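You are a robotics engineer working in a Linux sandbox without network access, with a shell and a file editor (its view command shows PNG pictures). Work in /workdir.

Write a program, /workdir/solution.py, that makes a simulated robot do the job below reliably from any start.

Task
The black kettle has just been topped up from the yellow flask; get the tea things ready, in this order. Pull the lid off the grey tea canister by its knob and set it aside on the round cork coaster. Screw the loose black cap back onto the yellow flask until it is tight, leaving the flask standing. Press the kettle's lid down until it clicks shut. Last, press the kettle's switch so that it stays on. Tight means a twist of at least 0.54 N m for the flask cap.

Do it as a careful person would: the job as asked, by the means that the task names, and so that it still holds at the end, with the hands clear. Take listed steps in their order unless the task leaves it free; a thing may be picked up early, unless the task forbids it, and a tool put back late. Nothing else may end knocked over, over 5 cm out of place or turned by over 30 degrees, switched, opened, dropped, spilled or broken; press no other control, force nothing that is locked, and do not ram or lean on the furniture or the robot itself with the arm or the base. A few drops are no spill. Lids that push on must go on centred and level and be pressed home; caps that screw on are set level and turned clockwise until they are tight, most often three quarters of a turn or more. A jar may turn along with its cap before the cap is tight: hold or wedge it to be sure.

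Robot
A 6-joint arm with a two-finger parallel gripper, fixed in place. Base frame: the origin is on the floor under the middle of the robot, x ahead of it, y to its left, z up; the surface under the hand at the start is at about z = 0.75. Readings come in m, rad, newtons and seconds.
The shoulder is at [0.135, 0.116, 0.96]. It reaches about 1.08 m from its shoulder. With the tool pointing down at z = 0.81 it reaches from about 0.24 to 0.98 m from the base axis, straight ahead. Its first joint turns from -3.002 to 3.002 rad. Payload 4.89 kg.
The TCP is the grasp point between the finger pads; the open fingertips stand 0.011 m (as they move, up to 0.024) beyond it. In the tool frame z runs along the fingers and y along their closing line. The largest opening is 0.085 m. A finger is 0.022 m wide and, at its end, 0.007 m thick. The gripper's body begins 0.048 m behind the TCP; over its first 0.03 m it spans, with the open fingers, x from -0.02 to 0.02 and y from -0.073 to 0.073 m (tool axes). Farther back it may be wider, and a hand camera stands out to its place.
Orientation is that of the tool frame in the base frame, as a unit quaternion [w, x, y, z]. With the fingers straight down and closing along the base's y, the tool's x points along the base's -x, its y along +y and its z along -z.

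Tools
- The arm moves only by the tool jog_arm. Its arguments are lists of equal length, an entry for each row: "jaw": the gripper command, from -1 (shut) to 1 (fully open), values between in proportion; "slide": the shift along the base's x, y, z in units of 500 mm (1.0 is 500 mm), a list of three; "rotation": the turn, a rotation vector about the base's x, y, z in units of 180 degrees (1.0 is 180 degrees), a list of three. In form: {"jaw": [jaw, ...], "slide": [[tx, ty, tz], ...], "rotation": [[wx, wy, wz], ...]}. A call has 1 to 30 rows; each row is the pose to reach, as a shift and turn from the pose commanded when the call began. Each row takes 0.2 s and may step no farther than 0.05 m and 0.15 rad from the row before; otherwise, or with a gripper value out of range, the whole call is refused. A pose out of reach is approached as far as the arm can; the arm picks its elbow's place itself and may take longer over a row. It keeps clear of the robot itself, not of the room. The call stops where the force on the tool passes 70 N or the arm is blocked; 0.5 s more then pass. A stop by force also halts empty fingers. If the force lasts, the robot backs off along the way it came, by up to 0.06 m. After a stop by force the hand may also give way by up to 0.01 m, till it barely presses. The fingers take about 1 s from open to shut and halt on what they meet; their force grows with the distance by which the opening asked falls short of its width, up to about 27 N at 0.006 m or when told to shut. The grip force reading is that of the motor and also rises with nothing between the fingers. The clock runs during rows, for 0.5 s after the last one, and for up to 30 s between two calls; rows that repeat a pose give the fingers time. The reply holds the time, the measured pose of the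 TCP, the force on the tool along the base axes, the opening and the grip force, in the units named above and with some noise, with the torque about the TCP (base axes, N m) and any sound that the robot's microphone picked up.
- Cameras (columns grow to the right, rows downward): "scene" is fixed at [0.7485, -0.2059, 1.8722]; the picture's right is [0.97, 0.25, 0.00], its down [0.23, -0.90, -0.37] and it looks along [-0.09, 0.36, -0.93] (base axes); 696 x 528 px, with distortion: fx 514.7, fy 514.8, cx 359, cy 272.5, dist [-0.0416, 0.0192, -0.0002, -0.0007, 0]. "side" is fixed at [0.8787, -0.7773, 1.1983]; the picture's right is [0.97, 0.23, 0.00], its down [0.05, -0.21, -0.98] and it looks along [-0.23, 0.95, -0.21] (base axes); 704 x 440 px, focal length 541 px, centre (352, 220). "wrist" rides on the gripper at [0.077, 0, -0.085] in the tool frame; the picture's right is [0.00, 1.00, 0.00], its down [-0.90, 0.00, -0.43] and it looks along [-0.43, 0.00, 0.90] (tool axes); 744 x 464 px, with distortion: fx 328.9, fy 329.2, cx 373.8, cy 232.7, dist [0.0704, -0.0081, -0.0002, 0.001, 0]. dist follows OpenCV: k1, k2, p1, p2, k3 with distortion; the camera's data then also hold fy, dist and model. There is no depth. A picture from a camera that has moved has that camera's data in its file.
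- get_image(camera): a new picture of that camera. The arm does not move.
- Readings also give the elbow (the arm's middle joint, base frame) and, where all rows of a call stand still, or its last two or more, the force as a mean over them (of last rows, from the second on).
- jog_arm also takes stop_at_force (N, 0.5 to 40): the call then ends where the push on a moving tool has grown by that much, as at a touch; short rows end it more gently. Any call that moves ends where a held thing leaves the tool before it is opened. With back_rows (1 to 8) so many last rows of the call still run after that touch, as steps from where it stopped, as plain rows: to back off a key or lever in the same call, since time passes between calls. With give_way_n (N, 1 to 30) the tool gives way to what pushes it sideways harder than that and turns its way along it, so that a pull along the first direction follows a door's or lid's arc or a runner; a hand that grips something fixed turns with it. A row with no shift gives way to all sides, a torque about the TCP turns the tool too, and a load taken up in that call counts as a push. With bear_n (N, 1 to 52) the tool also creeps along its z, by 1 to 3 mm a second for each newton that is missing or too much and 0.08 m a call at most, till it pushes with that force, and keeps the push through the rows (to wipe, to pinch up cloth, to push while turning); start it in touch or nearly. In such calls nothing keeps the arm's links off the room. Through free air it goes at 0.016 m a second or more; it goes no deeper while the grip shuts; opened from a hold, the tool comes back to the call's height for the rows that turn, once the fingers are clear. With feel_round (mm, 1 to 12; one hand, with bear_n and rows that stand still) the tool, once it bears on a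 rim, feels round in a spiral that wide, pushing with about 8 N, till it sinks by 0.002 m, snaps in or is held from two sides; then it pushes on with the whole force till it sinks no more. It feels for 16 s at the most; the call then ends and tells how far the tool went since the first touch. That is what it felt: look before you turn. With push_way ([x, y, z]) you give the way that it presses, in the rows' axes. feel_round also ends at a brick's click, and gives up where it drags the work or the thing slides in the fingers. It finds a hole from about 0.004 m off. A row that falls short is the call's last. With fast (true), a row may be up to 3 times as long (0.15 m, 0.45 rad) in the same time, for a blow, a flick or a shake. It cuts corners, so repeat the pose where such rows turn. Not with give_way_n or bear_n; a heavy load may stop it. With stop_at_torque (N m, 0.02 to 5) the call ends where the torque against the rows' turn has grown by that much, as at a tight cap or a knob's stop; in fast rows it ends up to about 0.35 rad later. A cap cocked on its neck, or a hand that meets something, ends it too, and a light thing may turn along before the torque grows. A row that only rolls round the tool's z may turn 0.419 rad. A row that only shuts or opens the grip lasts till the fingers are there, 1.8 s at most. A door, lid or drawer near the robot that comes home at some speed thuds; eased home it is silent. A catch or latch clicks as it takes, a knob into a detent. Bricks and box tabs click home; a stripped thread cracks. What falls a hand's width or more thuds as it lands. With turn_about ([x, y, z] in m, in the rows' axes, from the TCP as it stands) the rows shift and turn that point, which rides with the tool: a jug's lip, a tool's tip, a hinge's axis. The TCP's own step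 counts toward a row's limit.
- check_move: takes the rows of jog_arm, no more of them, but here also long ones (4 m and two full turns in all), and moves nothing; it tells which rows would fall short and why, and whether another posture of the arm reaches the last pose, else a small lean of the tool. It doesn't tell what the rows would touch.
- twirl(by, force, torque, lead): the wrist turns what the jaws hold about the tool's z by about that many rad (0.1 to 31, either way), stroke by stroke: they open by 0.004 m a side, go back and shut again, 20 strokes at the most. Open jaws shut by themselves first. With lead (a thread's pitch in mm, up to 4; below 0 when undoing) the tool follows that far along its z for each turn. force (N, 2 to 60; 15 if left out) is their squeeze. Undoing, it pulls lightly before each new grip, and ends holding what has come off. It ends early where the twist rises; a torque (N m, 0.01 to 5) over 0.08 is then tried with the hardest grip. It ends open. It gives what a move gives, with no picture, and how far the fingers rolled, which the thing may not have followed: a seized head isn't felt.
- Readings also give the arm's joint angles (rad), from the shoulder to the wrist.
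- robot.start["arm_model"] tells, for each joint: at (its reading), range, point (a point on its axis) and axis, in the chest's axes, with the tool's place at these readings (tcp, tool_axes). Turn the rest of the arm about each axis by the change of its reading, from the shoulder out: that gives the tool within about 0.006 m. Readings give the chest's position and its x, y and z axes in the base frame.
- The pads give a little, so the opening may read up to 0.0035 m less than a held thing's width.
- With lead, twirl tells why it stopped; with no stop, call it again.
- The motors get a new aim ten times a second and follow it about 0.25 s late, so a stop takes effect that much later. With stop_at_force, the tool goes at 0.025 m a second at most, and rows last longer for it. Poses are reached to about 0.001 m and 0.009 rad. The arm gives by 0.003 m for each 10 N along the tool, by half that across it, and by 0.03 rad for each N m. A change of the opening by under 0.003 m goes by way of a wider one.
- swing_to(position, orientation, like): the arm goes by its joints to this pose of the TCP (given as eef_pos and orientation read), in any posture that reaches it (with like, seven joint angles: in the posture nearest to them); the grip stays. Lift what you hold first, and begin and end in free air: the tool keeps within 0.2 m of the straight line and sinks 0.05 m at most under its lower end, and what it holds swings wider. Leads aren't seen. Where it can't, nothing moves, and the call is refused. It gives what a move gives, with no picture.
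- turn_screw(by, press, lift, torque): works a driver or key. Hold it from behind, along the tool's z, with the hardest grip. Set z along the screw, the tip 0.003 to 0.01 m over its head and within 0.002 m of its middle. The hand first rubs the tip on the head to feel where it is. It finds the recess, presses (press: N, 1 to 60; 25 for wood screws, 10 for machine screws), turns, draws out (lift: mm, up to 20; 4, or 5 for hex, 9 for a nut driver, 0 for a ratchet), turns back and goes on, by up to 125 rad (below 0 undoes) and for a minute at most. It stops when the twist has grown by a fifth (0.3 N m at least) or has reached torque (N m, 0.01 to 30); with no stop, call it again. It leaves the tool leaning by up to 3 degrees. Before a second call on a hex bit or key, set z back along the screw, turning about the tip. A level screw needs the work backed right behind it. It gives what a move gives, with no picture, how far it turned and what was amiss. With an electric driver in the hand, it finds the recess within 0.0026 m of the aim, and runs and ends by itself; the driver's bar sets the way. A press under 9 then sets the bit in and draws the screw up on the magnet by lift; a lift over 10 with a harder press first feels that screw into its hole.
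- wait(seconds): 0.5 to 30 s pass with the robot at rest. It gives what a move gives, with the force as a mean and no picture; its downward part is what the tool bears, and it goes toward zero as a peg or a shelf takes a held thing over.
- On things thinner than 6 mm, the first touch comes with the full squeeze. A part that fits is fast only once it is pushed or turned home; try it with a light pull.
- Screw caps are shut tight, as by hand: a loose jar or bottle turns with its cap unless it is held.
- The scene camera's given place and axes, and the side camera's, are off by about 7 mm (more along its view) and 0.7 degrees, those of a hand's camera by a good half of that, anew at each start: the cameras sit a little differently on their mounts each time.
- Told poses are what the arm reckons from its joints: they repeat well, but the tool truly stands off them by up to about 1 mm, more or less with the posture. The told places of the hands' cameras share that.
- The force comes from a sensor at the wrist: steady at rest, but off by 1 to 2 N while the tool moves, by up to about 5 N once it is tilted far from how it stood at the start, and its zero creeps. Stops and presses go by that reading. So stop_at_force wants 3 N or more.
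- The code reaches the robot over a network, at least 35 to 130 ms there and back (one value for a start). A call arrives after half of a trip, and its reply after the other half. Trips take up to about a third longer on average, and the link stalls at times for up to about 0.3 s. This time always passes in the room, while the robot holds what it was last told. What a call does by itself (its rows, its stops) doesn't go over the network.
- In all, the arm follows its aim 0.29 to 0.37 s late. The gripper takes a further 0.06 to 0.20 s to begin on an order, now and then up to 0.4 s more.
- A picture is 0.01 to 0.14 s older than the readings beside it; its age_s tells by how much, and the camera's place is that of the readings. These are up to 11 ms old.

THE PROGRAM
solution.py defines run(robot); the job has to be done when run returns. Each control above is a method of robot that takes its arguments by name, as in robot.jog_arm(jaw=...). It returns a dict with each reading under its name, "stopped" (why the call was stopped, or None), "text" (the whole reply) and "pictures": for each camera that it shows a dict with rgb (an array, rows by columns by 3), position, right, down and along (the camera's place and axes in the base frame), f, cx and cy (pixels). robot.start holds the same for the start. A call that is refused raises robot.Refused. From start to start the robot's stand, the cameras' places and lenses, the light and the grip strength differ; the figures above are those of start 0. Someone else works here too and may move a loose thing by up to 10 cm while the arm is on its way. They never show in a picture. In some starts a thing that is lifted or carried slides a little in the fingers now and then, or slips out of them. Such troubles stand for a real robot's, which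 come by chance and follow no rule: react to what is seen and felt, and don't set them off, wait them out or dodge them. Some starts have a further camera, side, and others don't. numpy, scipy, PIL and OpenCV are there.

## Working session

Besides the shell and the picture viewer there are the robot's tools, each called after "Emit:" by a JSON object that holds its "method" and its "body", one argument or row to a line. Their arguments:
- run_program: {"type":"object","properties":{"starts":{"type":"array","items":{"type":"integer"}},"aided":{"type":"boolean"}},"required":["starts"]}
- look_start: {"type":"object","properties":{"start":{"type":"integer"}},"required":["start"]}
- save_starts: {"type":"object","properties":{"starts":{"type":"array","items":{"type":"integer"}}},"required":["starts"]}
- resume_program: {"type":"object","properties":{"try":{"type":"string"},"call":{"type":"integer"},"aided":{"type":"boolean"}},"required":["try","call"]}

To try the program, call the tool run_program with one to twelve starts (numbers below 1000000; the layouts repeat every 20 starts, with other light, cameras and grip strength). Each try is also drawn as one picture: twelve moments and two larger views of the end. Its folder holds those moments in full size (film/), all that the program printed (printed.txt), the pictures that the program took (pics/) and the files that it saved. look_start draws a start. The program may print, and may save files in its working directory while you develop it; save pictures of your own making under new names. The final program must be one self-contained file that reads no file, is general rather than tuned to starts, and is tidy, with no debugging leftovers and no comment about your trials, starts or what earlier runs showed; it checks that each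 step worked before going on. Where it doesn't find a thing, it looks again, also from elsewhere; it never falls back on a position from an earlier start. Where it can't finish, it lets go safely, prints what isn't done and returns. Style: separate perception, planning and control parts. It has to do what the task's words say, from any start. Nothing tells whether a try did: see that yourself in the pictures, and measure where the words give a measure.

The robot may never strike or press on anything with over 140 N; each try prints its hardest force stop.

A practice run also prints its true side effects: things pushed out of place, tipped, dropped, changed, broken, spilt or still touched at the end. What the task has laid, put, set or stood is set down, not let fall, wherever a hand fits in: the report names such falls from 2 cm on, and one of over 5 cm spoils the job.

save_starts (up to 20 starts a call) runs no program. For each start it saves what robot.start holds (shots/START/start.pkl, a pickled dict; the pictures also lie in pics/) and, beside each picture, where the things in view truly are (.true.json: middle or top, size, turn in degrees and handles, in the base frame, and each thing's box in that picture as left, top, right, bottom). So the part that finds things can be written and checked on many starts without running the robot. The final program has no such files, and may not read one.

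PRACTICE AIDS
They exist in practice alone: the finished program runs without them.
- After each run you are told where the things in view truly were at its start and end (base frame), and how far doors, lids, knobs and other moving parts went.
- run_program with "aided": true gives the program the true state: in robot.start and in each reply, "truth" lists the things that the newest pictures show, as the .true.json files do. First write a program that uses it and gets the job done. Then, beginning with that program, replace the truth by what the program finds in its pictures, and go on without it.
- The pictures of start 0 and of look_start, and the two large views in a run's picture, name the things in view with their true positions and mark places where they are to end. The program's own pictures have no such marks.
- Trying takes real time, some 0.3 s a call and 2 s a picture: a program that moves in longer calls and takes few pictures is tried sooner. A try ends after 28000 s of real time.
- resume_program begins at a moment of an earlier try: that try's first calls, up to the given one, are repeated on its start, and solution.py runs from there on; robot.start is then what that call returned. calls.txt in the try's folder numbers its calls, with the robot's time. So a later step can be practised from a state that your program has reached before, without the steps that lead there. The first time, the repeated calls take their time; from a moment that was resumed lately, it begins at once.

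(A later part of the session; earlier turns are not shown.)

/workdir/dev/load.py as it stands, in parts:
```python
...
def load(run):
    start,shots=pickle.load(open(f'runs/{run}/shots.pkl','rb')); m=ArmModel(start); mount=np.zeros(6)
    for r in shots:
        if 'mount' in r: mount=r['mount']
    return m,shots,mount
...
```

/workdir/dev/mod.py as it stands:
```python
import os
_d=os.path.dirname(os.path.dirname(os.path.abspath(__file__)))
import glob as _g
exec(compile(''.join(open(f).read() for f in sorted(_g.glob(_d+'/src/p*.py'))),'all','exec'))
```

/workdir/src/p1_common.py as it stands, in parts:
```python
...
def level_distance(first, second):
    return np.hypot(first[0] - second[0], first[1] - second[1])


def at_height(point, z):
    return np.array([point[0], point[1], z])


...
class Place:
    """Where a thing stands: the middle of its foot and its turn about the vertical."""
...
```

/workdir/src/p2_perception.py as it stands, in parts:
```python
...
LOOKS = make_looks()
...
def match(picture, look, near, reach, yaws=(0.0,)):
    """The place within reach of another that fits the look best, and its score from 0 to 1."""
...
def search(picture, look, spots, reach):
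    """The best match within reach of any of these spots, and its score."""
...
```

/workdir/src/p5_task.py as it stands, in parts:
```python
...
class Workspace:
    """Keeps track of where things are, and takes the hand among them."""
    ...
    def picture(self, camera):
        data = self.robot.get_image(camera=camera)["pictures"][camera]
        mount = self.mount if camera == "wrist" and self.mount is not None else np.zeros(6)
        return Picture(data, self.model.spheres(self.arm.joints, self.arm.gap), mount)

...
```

View /workdir/runs/025_start23/pics/001_scene.png

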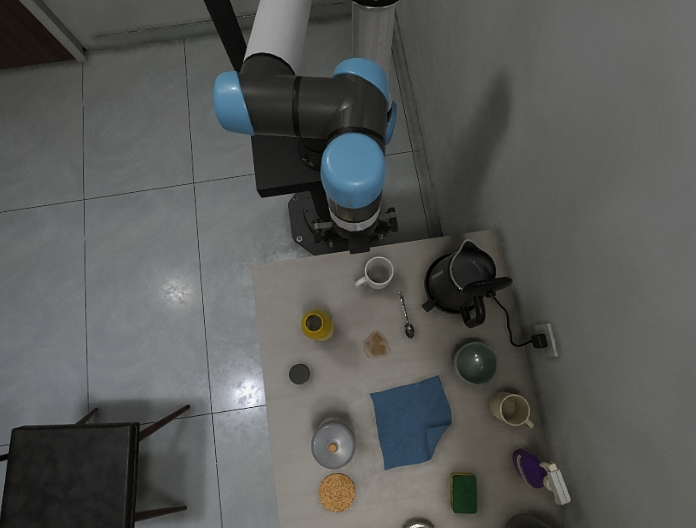

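```bash
cd /workdir && ls shots | tr '\n' ' '; ls dev; cat runs/025_start23/pics/001_scene.json; ls shots/0 shots/0/pics
```

```text
0 1 10 11 12 13 14 15 16 17 18 19 2 3 4 5 6 7 8 9 a.png
all_test.py
b.png
body.py
brief.py
build.sh
build_inject.py
e1.py
e2.py
e3.py
e4.py
e5.py
e6.py
e7.py
e8.py
geo.py
hooks.py
inhand.py
inject.py
kin.py
lib0.py
load.py
mod.py
plan_test.py
rel.py
scene_0.png
scene_12.png
scene_18.png
scene_6.png
scene_test.py
sheet.py
show.py
side_0.png
side_12.png
side_18.png
side_6.png
t.py
t2.py
t3.py
t4.py
tones.py
view.py
wrist_0.png
wrist_12.png
wrist_18.png
wrist_6.png
wrist_test.py
{"position": [0.6836, 0.0181, 1.9148], "right": [0.1594, 0.9872, 0.0], "down": [0.9697, -0.1566, -0.1876], "along": [-0.1852, 0.0299, -0.9822], "f": 398.4, "cx": 359.0, "cy": 272.5, "fy": 398.6, "dist": [-0.0416, 0.0192, -0.0002, -0.0007, 0], "model": "radial", "age_s": 0.121}shots/0:
pics
start.pkl

shots/0/pics:
000_scene.json
000_scene.png
000_scene.true.json
000_side.json
000_side.png
000_side.true.json
000_wrist.json
000_wrist.png
000_wrist.true.json
```

Emit:
{"method": "save_starts", "body": {
  "starts": [20,21,22,23,24,25,26,27,28,29,30,31,32,33,34,35,36,37,38,39]
}}

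```text
shots/20: start.pkl, pics/000_scene.true.json, pics/000_wrist.true.json, pics/000_side.true.json
shots/21: start.pkl, pics/000_scene.true.json, pics/000_wrist.true.json, pics/000_side.true.json
shots/22: start.pkl, pics/000_scene.true.json, pics/000_wrist.true.json, pics/000_side.true.json
shots/23: start.pkl, pics/000_scene.true.json, pics/000_wrist.true.json, pics/000_side.true.json
shots/24: start.pkl, pics/000_scene.true.json, pics/000_wrist.true.json, pics/000_side.true.json
shots/25: start.pkl, pics/000_scene.true.json, pics/000_wrist.true.json, pics/000_side.true.json
shots/26: start.pkl, pics/000_scene.true.json, pics/000_wrist.true.json, pics/000_side.true.json
shots/27: start.pkl, pics/000_scene.true.json, pics/000_wrist.true.json, pics/000_side.true.json
shots/28: start.pkl, pics/000_scene.true.json, pics/000_wrist.true.json, pics/000_side.true.json
shots/29: start.pkl, pics/000_scene.true.json, pics/000_wrist.true.json, pics/000_side.true.json
shots/30: start.pkl, pics/000_scene.true.json, pics/000_wrist.true.json, pics/000_side.true.json
shots/31: start.pkl, pics/000_scene.true.json, pics/000_wrist.true.json, pics/000_side.true.json
shots/32: start.pkl, pics/000_scene.true.json, pics/000_wrist.true.json, pics/000_side.true.json
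shots/33: start.pkl, pics/000_scene.true.json, pics/000_wrist.true.json, pics/000_side.true.json
shots/34: start.pkl, pics/000_scene.true.json, pics/000_wrist.true.json, pics/000_side.true.json
shots/35: start.pkl, pics/000_scene.true.json, pics/000_wrist.true.json, pics/000_side.true.json
shots/36: start.pkl, pics/000_scene.true.json, pics/000_wrist.true.json, pics/000_side.true.json
shots/37: start.pkl, pics/000_scene.true.json, pics/000_wrist.true.json, pics/000_side.true.json
shots/38: start.pkl, pics/000_scene.true.json, pics/000_wrist.true.json, pics/000_side.true.json
shots/39: start.pkl, pics/000_scene.true.json, pics/000_wrist.true.json, pics/000_side.true.json
```

Emit:
{"method": "save_starts", "body": {
  "starts": [40,41,42,43,44,45,46,47,48,49,50,51,52,53,54,55,56,57,58,59]
}}

```text
shots/40: start.pkl, pics/000_scene.true.json, pics/000_wrist.true.json, pics/000_side.true.json
shots/41: start.pkl, pics/000_scene.true.json, pics/000_wrist.true.json, pics/000_side.true.json
shots/42: start.pkl, pics/000_scene.true.json, pics/000_wrist.true.json, pics/000_side.true.json
shots/43: start.pkl, pics/000_scene.true.json, pics/000_wrist.true.json, pics/000_side.true.json
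shots/44: start.pkl, pics/000_scene.true.json, pics/000_wrist.true.json, pics/000_side.true.json
shots/45: start.pkl, pics/000_scene.true.json, pics/000_wrist.true.json, pics/000_side.true.json
shots/46: start.pkl, pics/000_scene.true.json, pics/000_wrist.true.json, pics/000_side.true.json
shots/47: start.pkl, pics/000_scene.true.json, pics/000_wrist.true.json, pics/000_side.true.json
shots/48: start.pkl, pics/000_scene.true.json, pics/000_wrist.true.json, pics/000_side.true.json
shots/49: start.pkl, pics/000_scene.true.json, pics/000_wrist.true.json, pics/000_side.true.json
shots/50: start.pkl, pics/000_scene.true.json, pics/000_wrist.true.json, pics/000_side.true.json
shots/51: start.pkl, pics/000_scene.true.json, pics/000_wrist.true.json, pics/000_side.true.json
shots/52: start.pkl, pics/000_scene.true.json, pics/000_wrist.true.json, pics/000_side.true.json
shots/53: start.pkl, pics/000_scene.true.json, pics/000_wrist.true.json, pics/000_side.true.json
shots/54: start.pkl, pics/000_scene.true.json, pics/000_wrist.true.json, pics/000_side.true.json
shots/55: start.pkl, pics/000_scene.true.json, pics/000_wrist.true.json, pics/000_side.true.json
shots/56: start.pkl, pics/000_scene.true.json, pics/000_wrist.true.json, pics/000_side.true.json
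shots/57: start.pkl, pics/000_scene.true.json, pics/000_wrist.true.json, pics/000_side.true.json
shots/58: start.pkl, pics/000_scene.true.json, pics/000_wrist.true.json, pics/000_side.true.json
shots/59: start.pkl, pics/000_scene.true.json, pics/000_wrist.true.json, pics/000_side.true.json
```

Emit:
{"method": "save_starts", "body": {
  "starts": [60,61,62,63,64,65,66,67,68,69,70,71,72,73,74,75,76,77,78,79]
}}

```text
shots/60: start.pkl, pics/000_scene.true.json, pics/000_wrist.true.json, pics/000_side.true.json
shots/61: start.pkl, pics/000_scene.true.json, pics/000_wrist.true.json, pics/000_side.true.json
shots/62: start.pkl, pics/000_scene.true.json, pics/000_wrist.true.json, pics/000_side.true.json
shots/63: start.pkl, pics/000_scene.true.json, pics/000_wrist.true.json, pics/000_side.true.json
shots/64: start.pkl, pics/000_scene.true.json, pics/000_wrist.true.json, pics/000_side.true.json
shots/65: start.pkl, pics/000_scene.true.json, pics/000_wrist.true.json, pics/000_side.true.json
shots/66: start.pkl, pics/000_scene.true.json, pics/000_wrist.true.json, pics/000_side.true.json
shots/67: start.pkl, pics/000_scene.true.json, pics/000_wrist.true.json, pics/000_side.true.json
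shots/68: start.pkl, pics/000_scene.true.json, pics/000_wrist.true.json, pics/000_side.true.json
shots/69: start.pkl, pics/000_scene.true.json, pics/000_wrist.true.json, pics/000_side.true.json
shots/70: start.pkl, pics/000_scene.true.json, pics/000_wrist.true.json, pics/000_side.true.json
shots/71: start.pkl, pics/000_scene.true.json, pics/000_wrist.true.json, pics/000_side.true.json
shots/72: start.pkl, pics/000_scene.true.json, pics/000_wrist.true.json, pics/000_side.true.json
shots/73: start.pkl, pics/000_scene.true.json, pics/000_wrist.true.json, pics/000_side.true.json
shots/74: start.pkl, pics/000_scene.true.json, pics/000_wrist.true.json, pics/000_side.true.json
shots/75: start.pkl, pics/000_scene.true.json, pics/000_wrist.true.json, pics/000_side.true.json
shots/76: start.pkl, pics/000_scene.true.json, pics/000_wrist.true.json, pics/000_side.true.json
shots/77: start.pkl, pics/000_scene.true.json, pics/000_wrist.true.json, pics/000_side.true.json
shots/78: start.pkl, pics/000_scene.true.json, pics/000_wrist.true.json, pics/000_side.true.json
shots/79: start.pkl, pics/000_scene.true.json, pics/000_wrist.true.json, pics/000_side.true.json
```

Emit:
{"method": "save_starts", "body": {
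  "starts": [80,81,82,83,84,85,86,87,88,89,90,91,92,93,94,95,96,97,98,99]
}}

```text
shots/80: start.pkl, pics/000_scene.true.json, pics/000_wrist.true.json, pics/000_side.true.json
shots/81: start.pkl, pics/000_scene.true.json, pics/000_wrist.true.json, pics/000_side.true.json
shots/82: start.pkl, pics/000_scene.true.json, pics/000_wrist.true.json, pics/000_side.true.json
shots/83: start.pkl, pics/000_scene.true.json, pics/000_wrist.true.json, pics/000_side.true.json
shots/84: start.pkl, pics/000_scene.true.json, pics/000_wrist.true.json, pics/000_side.true.json
shots/85: start.pkl, pics/000_scene.true.json, pics/000_wrist.true.json, pics/000_side.true.json
shots/86: start.pkl, pics/000_scene.true.json, pics/000_wrist.true.json, pics/000_side.true.json
shots/87: start.pkl, pics/000_scene.true.json, pics/000_wrist.true.json, pics/000_side.true.json
shots/88: start.pkl, pics/000_scene.true.json, pics/000_wrist.true.json, pics/000_side.true.json
shots/89: start.pkl, pics/000_scene.true.json, pics/000_wrist.true.json, pics/000_side.true.json
shots/90: start.pkl, pics/000_scene.true.json, pics/000_wrist.true.json, pics/000_side.true.json
shots/91: start.pkl, pics/000_scene.true.json, pics/000_wrist.true.json, pics/000_side.true.json
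shots/92: start.pkl, pics/000_scene.true.json, pics/000_wrist.true.json, pics/000_side.true.json
shots/93: start.pkl, pics/000_scene.true.json, pics/000_wrist.true.json, pics/000_side.true.json
shots/94: start.pkl, pics/000_scene.true.json, pics/000_wrist.true.json, pics/000_side.true.json
shots/95: start.pkl, pics/000_scene.true.json, pics/000_wrist.true.json, pics/000_side.true.json
shots/96: start.pkl, pics/000_scene.true.json, pics/000_wrist.true.json, pics/000_side.true.json
shots/97: start.pkl, pics/000_scene.true.json, pics/000_wrist.true.json, pics/000_side.true.json
shots/98: start.pkl, pics/000_scene.true.json, pics/000_wrist.true.json, pics/000_side.true.json
shots/99: start.pkl, pics/000_scene.true.json, pics/000_wrist.true.json, pics/000_side.true.json
```

```bash
cd /workdir && cat dev/scene_test.py; cat shots/0/pics/000_scene.true.json | head -c 2500; nproc
```

```text
import sys,pickle,time,json; sys.path.insert(0,'dev')
from mod import *
OFF={}
for o,ss in (((0,0),[0,4,8]),((-.1,0),[1,5,9,12]),((-.1,-.05),[2,6,10,13,15]),((-.05,0),[3,7,11,14,16,17,18,19])):
    for s in ss: OFF[s]=np.array([*o,0])
TRUE={'flask':(.65,-.08,.75),'lid':(.95,-.08,.871),'cap':(.77,-.16,.75),'coaster':(1.1,-.1,.75),'kettle':(.582,.33,.75)}
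if __name__=='__main__':
  for i in range(20):
    s=pickle.load(open(f'shots/{i}/start.pkl','rb')); m=ArmModel(s)
    t=time.time()
    pic=Picture(s['pictures']['scene'],m.spheres(np.array(s['joint angles'])[m.moving],.085))
    out=f'{i:2d}'
    for n,p in TRUE.items():
        p=np.array(p)+OFF[i]
        spots=[np.array([x,y,p[2]]) for x in np.arange(.35,1.2,.16) for y in np.arange(-.4,.57,.16) if np.hypot(x,y)<1.17]
        sc,pl=search(pic,LOOKS[n],spots,.08)
        yaws=np.arange(LOOKS[n].yaws)*2*np.pi/LOOKS[n].yaws
        res=sorted([match(pic,LOOKS[n],sp,.08) for sp in spots],key=lambda r:-r[0])[:8]
        res=[match(pic,LOOKS[n],r[1].foot,.02,yaws) for r in res if level_distance(r[1].foot,p)>.09]
        f=max(res+[(0,Place(p))],key=lambda r:r[0])
        out+=f' | {n[:5]} {sc:.2f} {((pl.foot-p)[:2]*1000).round().astype(int)} {f[0]:.2f}'+(str((f[1].foot-OFF[i])[:2].round(2)) if f[0]>.6*sc else '')+(f' y{np.degrees(pl.yaw):.0f}' if 'ket' in n else '')
    print(out,f'{time.time()-t:.1f}s')
{"time_s": 0.0, "things": [{"name": "canister", "centre": [0.95, -0.08, 0.817], "size": [0.106, 0.106, 0.135], "yaw": -90.0, "tilt": 0, "foot_top_z": [0.75, 0.885], "box": [442, 419, 475, 471]}, {"name": "yellow flask", "centre": [0.65, -0.08, 0.856], "size": [0.076, 0.076, 0.212], "yaw": -90.0, "tilt": 0, "foot_top_z": [0.75, 0.962], "box": [301, 375, 346, 426]}, {"name": "kettle lid", "centre": [0.635, 0.33, 1.022], "handles": [[0.657, 0.33, 1.042]], "moves": "turns", "axis": [0.0, 1.0, 0.0], "pivot": [0.644, 0.33, 0.965], "now": 82.0, "shut_open": [0.0, 82.0], "box": [358, 142, 384, 205]}, {"name": "kettle switch", "centre": [0.638, 0.233, 0.788], "handles": [[0.64, 0.229, 0.792]], "moves": "turns", "axis": [0.87, 0.5, 0.0], "pivot": [0.618, 0.267, 0.788], "now": 0.0, "shut_open":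 [0.0, 14.0], "box": [351, 253, 366, 274]}]}2
```

```bash
cd /workdir && cat > dev/scene_test2.py <<'EOF'
import sys,pickle,time,json; sys.path.insert(0,'dev')
from mod import *
TRUE={'flask':(.65,-.08,.75),'lid':(.95,-.08,.871),'cap':(.77,-.16,.75),'coaster':(1.1,-.1,.75),'kettle':(.582,.33,.75)}
REF={'canister':(.95,-.08),'yellow flask':(.65,-.08),'kettle lid':(.635,.33),'kettle switch':(.638,.233)}
def offset(i):
    for cam in ('scene','side','wrist'):
        for t in json.load(open(f'shots/{i}/pics/000_{cam}.true.json'))['things']:
            if t['name'] in REF: return np.array([*(np.array(t['centre'][:2])-REF[t['name']]),0])
class R:
    def __init__(s,start): s.start=start
    def get_image(s,camera): return s.start
def one(i):
    s=pickle.load(open(f'shots/{i}/start.pkl','rb')); sp=Workspace(R(s)); off=offset(i)
    pic=sp.picture('scene'); out=f'{i:2d} {off[:2].round(2)}'
    zone=[spot for spot in product(np.arange(0.40, 1.2, 0.15), np.arange(-0.45, 0.5, 0.15)) if np.hypot(*spot) < 1.17]
    rec={}
    for n,p in TRUE.items():
        p=np.array(p)+off; look=LOOKS[n]
        spots=[at_height(z,p[2]) for z in zone]
        sc,pl=search(pic,look,spots,.08)
        yaws=np.arange(look.yaws)*2*np.pi/look.yaws
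        tr=match(pic,look,p,.03,yaws)[0]
        res=sorted([match(pic,look,q,.08) for q in spots],key=lambda r:-r[0])[:8]
        res=[match(pic,look,r[1].foot,.25*look.half_cells*look.cell,yaws) for r in res if level_distance(r[1].foot,p)>.09]
        f=max([r for r in res if level_distance(r[1].foot,p)>.06]+[(0,Place(p))],key=lambda r:r[0])
        e=level_distance(pl.foot,p); st='ok' if e<.04 and sc>look.least_score else 'MISS' if sc<=look.least_score else 'WRONG'
        rec[n]=(st,tr,f[0],f[1].foot[:2],e)
        out+=f' | {n[:4]} {st} {tr:.2f} {e*1000:.0f} {f[0]:.2f}'+(str((f[1].foot)[:2].round(2)) if f[0]>.7*look.least_score else '')
    return out,rec
if __name__=='__main__':
    from multiprocessing import Pool
    cv2.setNumThreads(1)
    ids=range(int(sys.argv[1]),int(sys.argv[2]))
    with Pool(2) as P: res=P.map(one,ids)
    pickle.dump(res,open('dev/scene_res.pkl','wb'))
    for o,r in res:
        if any(v[0]!='ok' or v[2]>.85*LOOKS[n].least_score for n,v in r.items()): print(o)
    for n in TRUE:
        tr=np.array([r[n][1] for _,r in res]); fa=np.array([r[n][2] for _,r in res])
        print(n,'true pct',np.percentile(tr,[0,5,10,50]).round(2),'false pct',np.percentile(fa,[50,90,95,100]).round(2),{k:sum(r[n][0]==k for _,r in res) for k in ('ok','MISS','WRONG')})
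EOF
OMP_NUM_THREADS=1 timeout 570 python3 dev/scene_test2.py 0 100
```

```text
 0 [0. 0.] | flas ok 0.81 6 0.04 | lid ok 0.95 6 0.22 | cap ok 0.92 6 0.52[0.4  0.21] | coas ok 0.90 6 0.10 | kett ok 0.55 6 0.25[ 0.34 -0.15]
 1 [-0.1  0. ] | flas ok 0.71 13 0.02 | lid ok 0.90 11 0.19 | cap ok 0.94 14 0.68[0.41 0.13] | coas ok 0.93 10 0.11 | kett ok 0.47 13 0.24[0.83 0.13]
 2 [-0.1  -0.05] | flas ok 0.79 11 0.03 | lid ok 0.95 10 0.14 | cap ok 0.92 13 0.40[0.67 0.52] | coas ok 0.86 12 0.12 | kett ok 0.43 19 0.26[1.09 0.2 ]
 3 [-0.05  0.  ] | flas ok 0.69 18 0.03 | lid ok 0.93 19 0.28 | cap ok 0.94 21 0.59[0.48 0.1 ] | coas ok 0.87 20 0.13 | kett ok 0.51 24 0.22[ 0.31 -0.11]
 4 [0. 0.] | flas ok 0.73 14 0.04 | lid ok 0.90 16 0.30[0.69 0.02] | cap ok 0.90 17 0.53[ 0.91 -0.13] | coas ok 0.95 17 0.08 | kett ok 0.57 22 0.24[ 0.34 -0.06]
 5 [-0.1  0. ] | flas ok 0.73 8 0.02 | lid ok 0.97 9 0.23 | cap ok 0.88 8 0.68[0.42 0.1 ] | coas ok 0.88 8 0.11 | kett ok 0.43 12 0.22[0.88 0.11]
 6 [-0.1  -0.05] | flas ok 0.88 9 0.00 | lid ok 0.98 5 0.20 | cap ok 0.88 4 0.70[0.38 0.05] | coas ok 0.89 4 0.14 | kett ok 0.59 4 0.22[0.42 0.33]
 7 [-0.05  0.  ] | flas ok 0.70 12 0.04 | lid ok 0.94 9 0.21 | cap ok 0.92 13 0.69[0.47 0.11] | coas ok 0.93 8 0.10 | kett ok 0.39 21 0.24[0.78 0.35]
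 8 [0. 0.] | flas ok 0.75 3 0.03 | lid ok 0.84 5 0.20 | cap ok 0.94 4 0.43[0.41 0.23] | coas ok 0.90 6 0.10 | kett ok 0.56 6 0.23[ 0.38 -0.02]
 9 [-0.1  0. ] | flas ok 0.78 5 0.03 | lid ok 0.90 8 0.19 | cap ok 0.93 6 0.50[0.41 0.12] | coas ok 0.89 8 0.12 | kett ok 0.45 9 0.27[0.34 0.01]
10 [-0.1  -0.05] | flas ok 0.72 4 0.04 | lid ok 0.92 6 0.28[0.6 0. ] | cap ok 0.91 6 0.46[0.69 0.52] | coas ok 0.93 7 0.09 | kett ok 0.50 4 0.19
11 [-0.05  0.  ] | flas ok 0.68 18 0.05 | lid ok 0.96 17 0.13 | cap ok 0.95 18 0.55[0.45 0.1 ] | coas ok 0.85 20 0.15 | kett ok 0.55 17 0.25[ 0.29 -0.09]
12 [-0.1  0. ] | flas ok 0.68 9 0.03 | lid ok 0.94 12 0.16 | cap ok 0.95 13 0.58[0.41 0.13] | coas ok 0.92 15 0.11 | kett ok 0.53 9 0.21[0.26 0.05]
13 [-0.1  -0.05] | flas ok 0.63 24 0.04 | lid ok 0.97 27 0.14 | cap ok 0.90 29 0.52[0.41 0.08] | coas ok 0.91 30 0.18 | kett ok 0.56 16 0.20[0.51 0.33]
14 [-0.05  0.  ] | flas ok 0.61 15 0.03 | lid ok 0.88 16 0.17 | cap ok 0.96 18 0.64[0.46 0.13] | coas ok 0.90 17 0.15 | kett ok 0.58 14 0.14
15 [-0.1  -0.05] | flas ok 0.74 6 0.05 | lid ok 0.96 8 0.14 | cap ok 0.91 7 0.56[0.41 0.06] | coas ok 0.87 8 0.16 | kett ok 0.55 4 0.26[0.44 0.4 ]
16 [-0.05  0.  ] | flas ok 0.74 13 0.02 | lid ok 0.97 9 0.18 | cap ok 0.91 11 0.57[0.45 0.1 ] | coas ok 0.85 8 0.11 | kett ok 0.52 8 0.23[ 0.29 -0.06]
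17 [-0.05  0.  ] | flas ok 0.70 9 0.03 | lid ok 0.89 7 0.18 | cap ok 0.94 10 0.44[0.36 0.23] | coas ok 0.89 10 0.12 | kett ok 0.56 12 0.21[ 0.31 -0.13]
18 [-0.05  0.  ] | flas ok 0.68 13 0.01 | lid ok 0.96 15 0.13 | cap ok 0.95 15 0.50[0.35 0.32] | coas ok 0.91 16 0.15 | kett ok 0.48 27 0.14
20 [0. 0.] | flas ok 0.74 7 0.03 | lid ok 0.98 10 0.15 | cap ok 0.91 10 0.65[0.52 0.12] | coas ok 0.84 13 0.14 | kett ok 0.55 14 0.24[1.18 0.24]
21 [-0.1  0. ] | flas ok 0.70 11 0.02 | lid ok 0.96 10 0.23 | cap ok 0.93 13 0.51[0.41 0.13] | coas ok 0.90 11 0.09 | kett ok 0.57 14 0.16
22 [-0.1  -0.05] | flas ok 0.66 10 0.03 | lid ok 0.98 8 0.18 | cap ok 0.93 12 0.73[0.43 0.06] | coas ok 0.89 8 0.12 | kett ok 0.63 20 0.26[1.07 0.39]
23 [-0.05  0.  ] | flas ok 0.62 7 0.02 | lid ok 0.97 3 0.18 | cap ok 0.93 4 0.61[0.48 0.11] | coas ok 0.91 3 0.13 | kett WRONG 0.48 433 0.52[ 0.31 -0.04]
25 [-0.1  0. ] | flas ok 0.88 11 0.03 | lid ok 0.95 7 0.15 | cap ok 0.83 11 0.62[0.4  0.09] | coas ok 0.83 7 0.18 | kett ok 0.34 10 0.34[1.06 0.28]
26 [-0.1  -0.05] | flas ok 0.73 9 0.02 | lid ok 0.97 11 0.14 | cap ok 0.91 10 0.60[0.43 0.05] | coas ok 0.88 13 0.12 | kett ok 0.48 14 0.20[0.83 0.11]
27 [-0.05  0.  ] | flas ok 0.74 15 0.03 | lid ok 0.83 16 0.27 | cap ok 0.93 16 0.51[0.36 0.23] | coas ok 0.94 18 0.08 | kett ok 0.58 12 0.24[ 0.3  -0.12]
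28 [0. 0.] | flas ok 0.70 7 0.03 | lid ok 0.92 4 0.13 | cap ok 0.92 6 0.43[0.51 0.13] | coas ok 0.87 4 0.15 | kett ok 0.53 10 0.25[0.37 0.  ]
29 [-0.1  0. ] | flas ok 0.71 14 0.05 | lid ok 0.95 13 0.12 | cap ok 0.93 13 0.58[0.39 0.11] | coas ok 0.87 14 0.13 | kett ok 0.52 14 0.15
31 [-0.05  0.  ] | flas ok 0.72 17 0.02 | lid ok 0.88 17 0.33[1.15 0.09] | cap ok 0.96 18 0.47[0.7  0.52] | coas ok 0.92 18 0.11 | kett ok 0.54 18 0.30[0.28 0.06]
34 [-0.05  0.  ] | flas ok 0.82 7 0.00 | lid ok 0.98 6 0.14 | cap ok 0.91 8 0.73[ 0.99 -0.55] | coas ok 0.90 9 0.21 | kett ok 0.63 3 0.24[0.29 0.08]
35 [-0.1  -0.05] | flas ok 0.72 12 0.02 | lid ok 0.87 10 0.29[1.11 0.04] | cap ok 0.95 12 0.44[0.69 0.52] | coas ok 0.89 11 0.13 | kett ok 0.59 13 0.25[0.28 0.04]
36 [-0.05  0.  ] | flas ok 0.69 16 0.03 | lid ok 0.94 17 0.21 | cap ok 0.92 18 0.49[0.34 0.29] | coas ok 0.92 20 0.10 | kett ok 0.51 14 0.15
37 [-0.05  0.  ] | flas ok 0.69 9 0.03 | lid ok 0.90 12 0.31[0.65 0.04] | cap ok 0.91 12 0.46[ 0.86 -0.13] | coas ok 0.94 13 0.08 | kett ok 0.49 18 0.29[ 0.3  -0.11]
38 [-0.05  0.  ] | flas ok 0.77 11 0.02 | lid ok 0.87 12 0.17 | cap ok 0.92 12 0.62[0.45 0.11] | coas ok 0.91 13 0.12 | kett ok 0.58 14 0.26[0.88 0.1 ]
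39 [-0.05  0.  ] | flas ok 0.80 6 0.04 | lid ok 0.96 7 0.20 | cap ok 0.92 6 0.58[0.45 0.13] | coas ok 0.89 8 0.11 | kett ok 0.49 7 0.19[ 0.3  -0.14]
40 [0. 0.] | flas ok 0.66 14 0.03 | lid ok 0.91 11 0.15 | cap ok 0.93 13 0.43[0.42 0.24] | coas ok 0.90 13 0.16 | kett ok 0.57 21 0.25[ 0.37 -0.01]
42 [-0.1  -0.05] | flas ok 0.72 9 0.03 | lid ok 0.96 7 0.12 | cap ok 0.91 9 0.48[0.31 0.26] | coas ok 0.88 7 0.13 | kett ok 0.54 11 0.28[1.09 0.17]
43 [-0.05  0.  ] | flas ok 0.73 16 0.02 | lid ok 0.98 17 0.13 | cap ok 0.94 19 0.60[0.45 0.11] | coas ok 0.89 21 0.13 | kett ok 0.52 12 0.22[1.13 0.25]
44 [0. 0.] | flas ok 0.65 9 0.03 | lid ok 0.85 10 0.20 | cap ok 0.95 8 0.52[0.4  0.22] | coas ok 0.93 10 0.11 | kett ok 0.64 8 0.21[ 0.35 -0.03]
45 [-0.1  0. ] | flas ok 0.70 6 0.02 | lid ok 0.85 6 0.25 | cap ok 0.95 6 0.54[0.39 0.41] | coas ok 0.91 7 0.12 | kett ok 0.54 8 0.20[0.84 0.12]
46 [-0.1  -0.05] | flas ok 0.69 6 0.03 | lid ok 0.91 9 0.19 | cap ok 0.94 8 0.64[0.41 0.07] | coas ok 0.88 10 0.10 | kett ok 0.60 10 0.17
47 [-0.05  0.  ] | flas ok 0.78 2 0.04 | lid ok 0.95 1 0.19 | cap ok 0.90 2 0.48[0.35 0.21] | coas ok 0.90 2 0.11 | kett ok 0.51 3 0.21[ 0.3  -0.15]
48 [0. 0.] | flas ok 0.76 10 0.07 | lid ok 0.97 11 0.17 | cap ok 0.91 12 0.45[ 0.93 -0.12] | coas ok 0.88 14 0.11 | kett ok 0.49 12 0.21[ 0.38 -0.04]
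49 [-0.1  0. ] | flas ok 0.75 19 0.01 | lid ok 0.94 25 0.19 | cap ok 0.95 25 0.45[0.38 0.41] | coas ok 0.83 31 0.11 | kett ok 0.47 23 0.23[0.26 0.07]
50 [-0.1  -0.05] | flas ok 0.78 16 0.02 | lid ok 0.98 16 0.18 | cap ok 0.90 15 0.48[0.46 0.09] | coas ok 0.89 19 0.12 | kett ok 0.52 4 0.17
51 [-0.05  0.  ] | flas ok 0.69 4 0.03 | lid ok 0.96 6 0.18 | cap ok 0.93 6 0.53[0.46 0.12] | coas ok 0.88 9 0.11 | kett ok 0.58 8 0.22[ 0.3  -0.12]
53 [-0.1  -0.05] | flas ok 0.69 6 0.06 | lid ok 0.90 6 0.19 | cap ok 0.95 8 0.55[0.68 0.52] | coas ok 0.90 8 0.11 | kett ok 0.58 2 0.13
54 [-0.05  0.  ] | flas ok 0.86 1 0.00 | lid ok 0.98 2 0.15 | cap ok 0.89 2 0.66[ 0.95 -0.51] | coas ok 0.86 4 0.14 | kett ok 0.57 3 0.38[0.78 0.36]
55 [-0.1  -0.05] | flas ok 0.72 8 0.02 | lid ok 0.97 9 0.17 | cap ok 0.92 11 0.45[0.42 0.07] | coas ok 0.88 11 0.13 | kett ok 0.54 10 0.17
56 [-0.05  0.  ] | flas ok 0.72 11 0.03 | lid ok 0.89 13 0.18 | cap ok 0.95 13 0.51[0.35 0.24] | coas ok 0.90 16 0.12 | kett ok 0.51 12 0.23[ 0.29 -0.11]
57 [-0.05  0.  ] | flas ok 0.68 10 0.03 | lid ok 0.92 9 0.19 | cap ok 0.93 12 0.45[0.37 0.27] | coas ok 0.92 10 0.10 | kett ok 0.55 17 0.28[0.32 0.03]
59 [-0.05  0.  ] | flas ok 0.69 7 0.02 | lid ok 0.90 7 0.28 | cap ok 0.94 8 0.66[0.45 0.11] | coas ok 0.91 8 0.12 | kett ok 0.51 3 0.26[0.29 0.07]
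61 [-0.1  0. ] | flas ok 0.75 4 0.04 | lid ok 0.88 8 0.15 | cap ok 0.93 6 0.44[ 0.82 -0.11] | coas ok 0.87 10 0.12 | kett ok 0.51 6 0.15
62 [-0.1  -0.05] | flas ok 0.72 9 0.04 | lid ok 0.90 12 0.20 | cap ok 0.94 10 0.52[0.67 0.54] | coas ok 0.91 14 0.10 | kett ok 0.60 8 0.20[0.52 0.33]
63 [-0.05  0.  ] | flas ok 0.67 5 0.02 | lid ok 0.96 6 0.18 | cap ok 0.95 6 0.47[0.36 0.31] | coas ok 0.90 4 0.13 | kett ok 0.53 4 0.24[ 0.3  -0.04]
64 [0. 0.] | flas ok 0.66 11 0.04 | lid ok 0.97 13 0.16 | cap ok 0.95 13 0.68[0.5  0.12] | coas ok 0.86 16 0.18 | kett ok 0.47 15 0.32[0.32 0.05]
66 [-0.1  -0.05] | flas ok 0.65 23 0.04 | lid ok 0.95 25 0.16 | cap ok 0.95 26 0.74[0.41 0.03] | coas ok 0.88 28 0.12 | kett ok 0.43 35 0.20[0.26 0.01]
67 [-0.05  0.  ] | flas ok 0.66 4 0.03 | lid ok 0.91 5 0.18 | cap ok 0.94 3 0.54[0.36 0.24] | coas ok 0.92 6 0.11 | kett ok 0.53 10 0.45[ 0.3  -0.11]
68 [0. 0.] | flas ok 0.71 5 0.04 | lid ok 0.89 13 0.16 | cap ok 0.95 10 0.45[0.76 0.5 ] | coas ok 0.90 14 0.12 | kett ok 0.61 10 0.29[ 0.37 -0.04]
69 [-0.1  0. ] | flas ok 0.81 11 0.02 | lid ok 0.98 5 0.14 | cap ok 0.90 7 0.77[0.41 0.09] | coas ok 0.86 4 0.11 | kett ok 0.35 22 0.31[ 0.95 -0.56]
70 [-0.1  -0.05] | flas ok 0.68 11 0.01 | lid ok 0.90 13 0.24 | cap ok 0.95 14 0.64[0.4  0.07] | coas ok 0.93 16 0.10 | kett ok 0.46 7 0.20[0.83 0.08]
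71 [-0.05  0.  ] | flas ok 0.74 9 0.03 | lid ok 0.98 10 0.16 | cap ok 0.93 10 0.49[0.46 0.1 ] | coas ok 0.89 10 0.12 | kett ok 0.60 8 0.29[0.29 0.07]
72 [-0.1  0. ] | flas ok 0.69 8 0.02 | lid ok 0.83 7 0.20 | cap ok 0.94 9 0.51[0.41 0.13] | coas ok 0.94 7 0.10 | kett ok 0.51 7 0.12
73 [-0.1  -0.05] | flas ok 0.90 10 0.02 | lid ok 0.96 12 0.23 | cap ok 0.81 10 0.43[ 0.86 -0.11] | coas ok 0.80 14 0.13 | kett ok 0.40 2 0.28[ 0.92 -0.51]
74 [-0.05  0.  ] | flas ok 0.75 12 0.03 | lid ok 0.98 12 0.15 | cap ok 0.87 12 0.63[0.47 0.09] | coas ok 0.82 13 0.15 | kett ok 0.58 12 0.25[0.3  0.09]
75 [-0.1  -0.05] | flas ok 0.67 16 0.01 | lid ok 0.82 19 0.22 | cap ok 0.95 18 0.68[0.42 0.05] | coas ok 0.94 21 0.10 | kett ok 0.48 29 0.28[1.19 0.29]
76 [-0.05  0.  ] | flas ok 0.70 12 0.02 | lid ok 0.85 12 0.16 | cap ok 0.95 12 0.53[0.37 0.26] | coas ok 0.88 11 0.15 | kett ok 0.56 14 0.21[ 0.31 -0.1 ]
77 [-0.05  0.  ] | flas ok 0.67 22 0.04 | lid ok 0.89 24 0.18 | cap ok 0.95 26 0.46[0.46 0.14] | coas ok 0.92 27 0.10 | kett ok 0.47 18 0.20[ 0.31 -0.09]
78 [-0.05  0.  ] | flas ok 0.68 21 0.03 | lid ok 0.97 20 0.12 | cap ok 0.89 22 0.69[0.48 0.1 ] | coas ok 0.87 21 0.20 | kett ok 0.55 28 0.22[ 0.32 -0.1 ]
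79 [-0.05  0.  ] | flas ok 0.67 10 0.03 | lid ok 0.96 14 0.26 | cap ok 0.93 15 0.61[0.45 0.11] | coas ok 0.93 17 0.10 | kett ok 0.47 8 0.20[ 0.94 -0.59]
80 [0. 0.] | flas ok 0.73 6 0.02 | lid ok 0.97 6 0.14 | cap ok 0.94 6 0.64[0.51 0.11] | coas ok 0.89 6 0.12 | kett ok 0.51 3 0.16
81 [-0.1  0. ] | flas ok 0.67 6 0.03 | lid ok 0.97 7 0.15 | cap ok 0.94 7 0.51[0.41 0.12] | coas ok 0.86 7 0.14 | kett ok 0.46 9 0.22[1.18 0.08]
82 [-0.1  -0.05] | flas ok 0.81 18 0.03 | lid ok 0.92 18 0.22 | cap ok 0.93 20 0.57[0.67 0.53] | coas ok 0.93 22 0.10 | kett ok 0.47 15 0.19
83 [-0.05  0.  ] | flas ok 0.71 13 0.04 | lid ok 0.92 10 0.19 | cap ok 0.95 11 0.49[0.37 0.23] | coas ok 0.92 8 0.10 | kett ok 0.55 23 0.19[ 0.3  -0.17]
84 [0. 0.] | flas ok 0.73 10 0.03 | lid ok 0.91 9 0.34[0.69 0.06] | cap ok 0.93 10 0.45[0.4  0.27] | coas ok 0.92 10 0.07 | kett ok 0.52 8 0.27[ 0.29 -0.08]
85 [-0.1  0. ] | flas ok 0.78 19 0.03 | lid ok 0.97 19 0.16 | cap ok 0.90 20 0.69[0.39 0.1 ] | coas ok 0.89 21 0.11 | kett ok 0.53 20 0.18
86 [-0.1  -0.05] | flas ok 0.73 2 0.03 | lid ok 0.97 6 0.18 | cap ok 0.94 4 0.54[0.41 0.06] | coas ok 0.92 10 0.10 | kett ok 0.53 10 0.24[1.04 0.4 ]
87 [-0.05  0.  ] | flas ok 0.84 15 0.02 | lid ok 0.96 13 0.24 | cap ok 0.88 15 0.48[0.35 0.26] | coas ok 0.88 14 0.09 | kett ok 0.45 12 0.37[ 0.3  -0.09]
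88 [0. 0.] | flas ok 0.68 9 0.03 | lid ok 0.91 6 0.15 | cap ok 0.93 8 0.65[0.51 0.11] | coas ok 0.88 4 0.12 | kett ok 0.53 10 0.45[ 0.35 -0.11]
89 [-0.1  0. ] | flas ok 0.80 13 0.05 | lid ok 0.93 13 0.20 | cap ok 0.90 14 0.51[ 0.81 -0.1 ] | coas ok 0.89 15 0.11 | kett ok 0.51 21 0.13
91 [-0.05  0.  ] | flas ok 0.72 12 0.04 | lid ok 0.96 12 0.15 | cap ok 0.93 13 0.68[0.45 0.13] | coas ok 0.84 15 0.12 | kett ok 0.43 15 0.22[ 0.29 -0.07]
92 [-0.1  0. ] | flas ok 0.67 12 0.03 | lid ok 0.95 11 0.22 | cap ok 0.91 13 0.49[0.31 0.26] | coas ok 0.92 11 0.09 | kett ok 0.51 20 0.17
93 [-0.1  -0.05] | flas ok 0.67 3 0.02 | lid ok 0.90 5 0.16 | cap ok 0.94 6 0.52[0.68 0.51] | coas ok 0.91 8 0.14 | kett ok 0.47 4 0.18
94 [-0.05  0.  ] | flas ok 0.75 26 0.03 | lid ok 0.92 25 0.18 | cap ok 0.91 27 0.72[0.4  0.14] | coas ok 0.92 27 0.11 | kett ok 0.44 24 0.20[ 0.3  -0.12]
95 [-0.1  -0.05] | flas ok 0.72 11 0.02 | lid ok 0.95 9 0.13 | cap ok 0.93 11 0.50[0.43 0.06] | coas ok 0.92 8 0.13 | kett ok 0.47 16 0.20[1.06 0.4 ]
96 [-0.05  0.  ] | flas ok 0.78 6 0.02 | lid ok 0.98 8 0.24 | cap ok 0.88 7 0.74[0.47 0.11] | coas ok 0.89 9 0.09 | kett ok 0.42 6 0.24[ 0.3  -0.05]
97 [-0.05  0.  ] | flas ok 0.72 7 0.03 | lid ok 0.86 10 0.24 | cap ok 0.95 10 0.56[0.47 0.12] | coas ok 0.87 14 0.13 | kett ok 0.59 8 0.18
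98 [-0.05  0.  ] | flas ok 0.67 15 0.03 | lid ok 0.97 16 0.18 | cap ok 0.93 16 0.75[0.48 0.1 ] | coas ok 0.88 19 0.10 | kett ok 0.45 25 0.24[ 0.31 -0.07]
99 [-0.05  0.  ] | flas ok 0.80 6 0.03 | lid ok 0.90 8 0.23 | cap ok 0.92 6 0.49[ 0.86 -0.11] | coas ok 0.89 11 0.10 | kett ok 0.54 13 0.21[ 0.29 -0.14]
flask true pct [0.61 0.65 0.67 0.72] false pct [0.03 0.04 0.05 0.07] {'ok': 100, 'MISS': 0, 'WRONG': 0}
lid true pct [0.81 0.85 0.87 0.95] false pct [0.18 0.26 0.28 0.34] {'ok': 100, 'MISS': 0, 'WRONG': 0}
cap true pct [0.81 0.88 0.89 0.93] false pct [0.52 0.69 0.73 0.77] {'ok': 100, 'MISS': 0, 'WRONG': 0}
coaster true pct [0.43 0.83 0.86 0.89] false pct [0.12 0.15 0.18 0.21] {'ok': 100, 'MISS': 0, 'WRONG': 0}
kettle true pct [0.34 0.43 0.45 0.52] false pct [0.22 0.29 0.34 0.52] {'ok': 99, 'MISS': 0, 'WRONG': 1}
```

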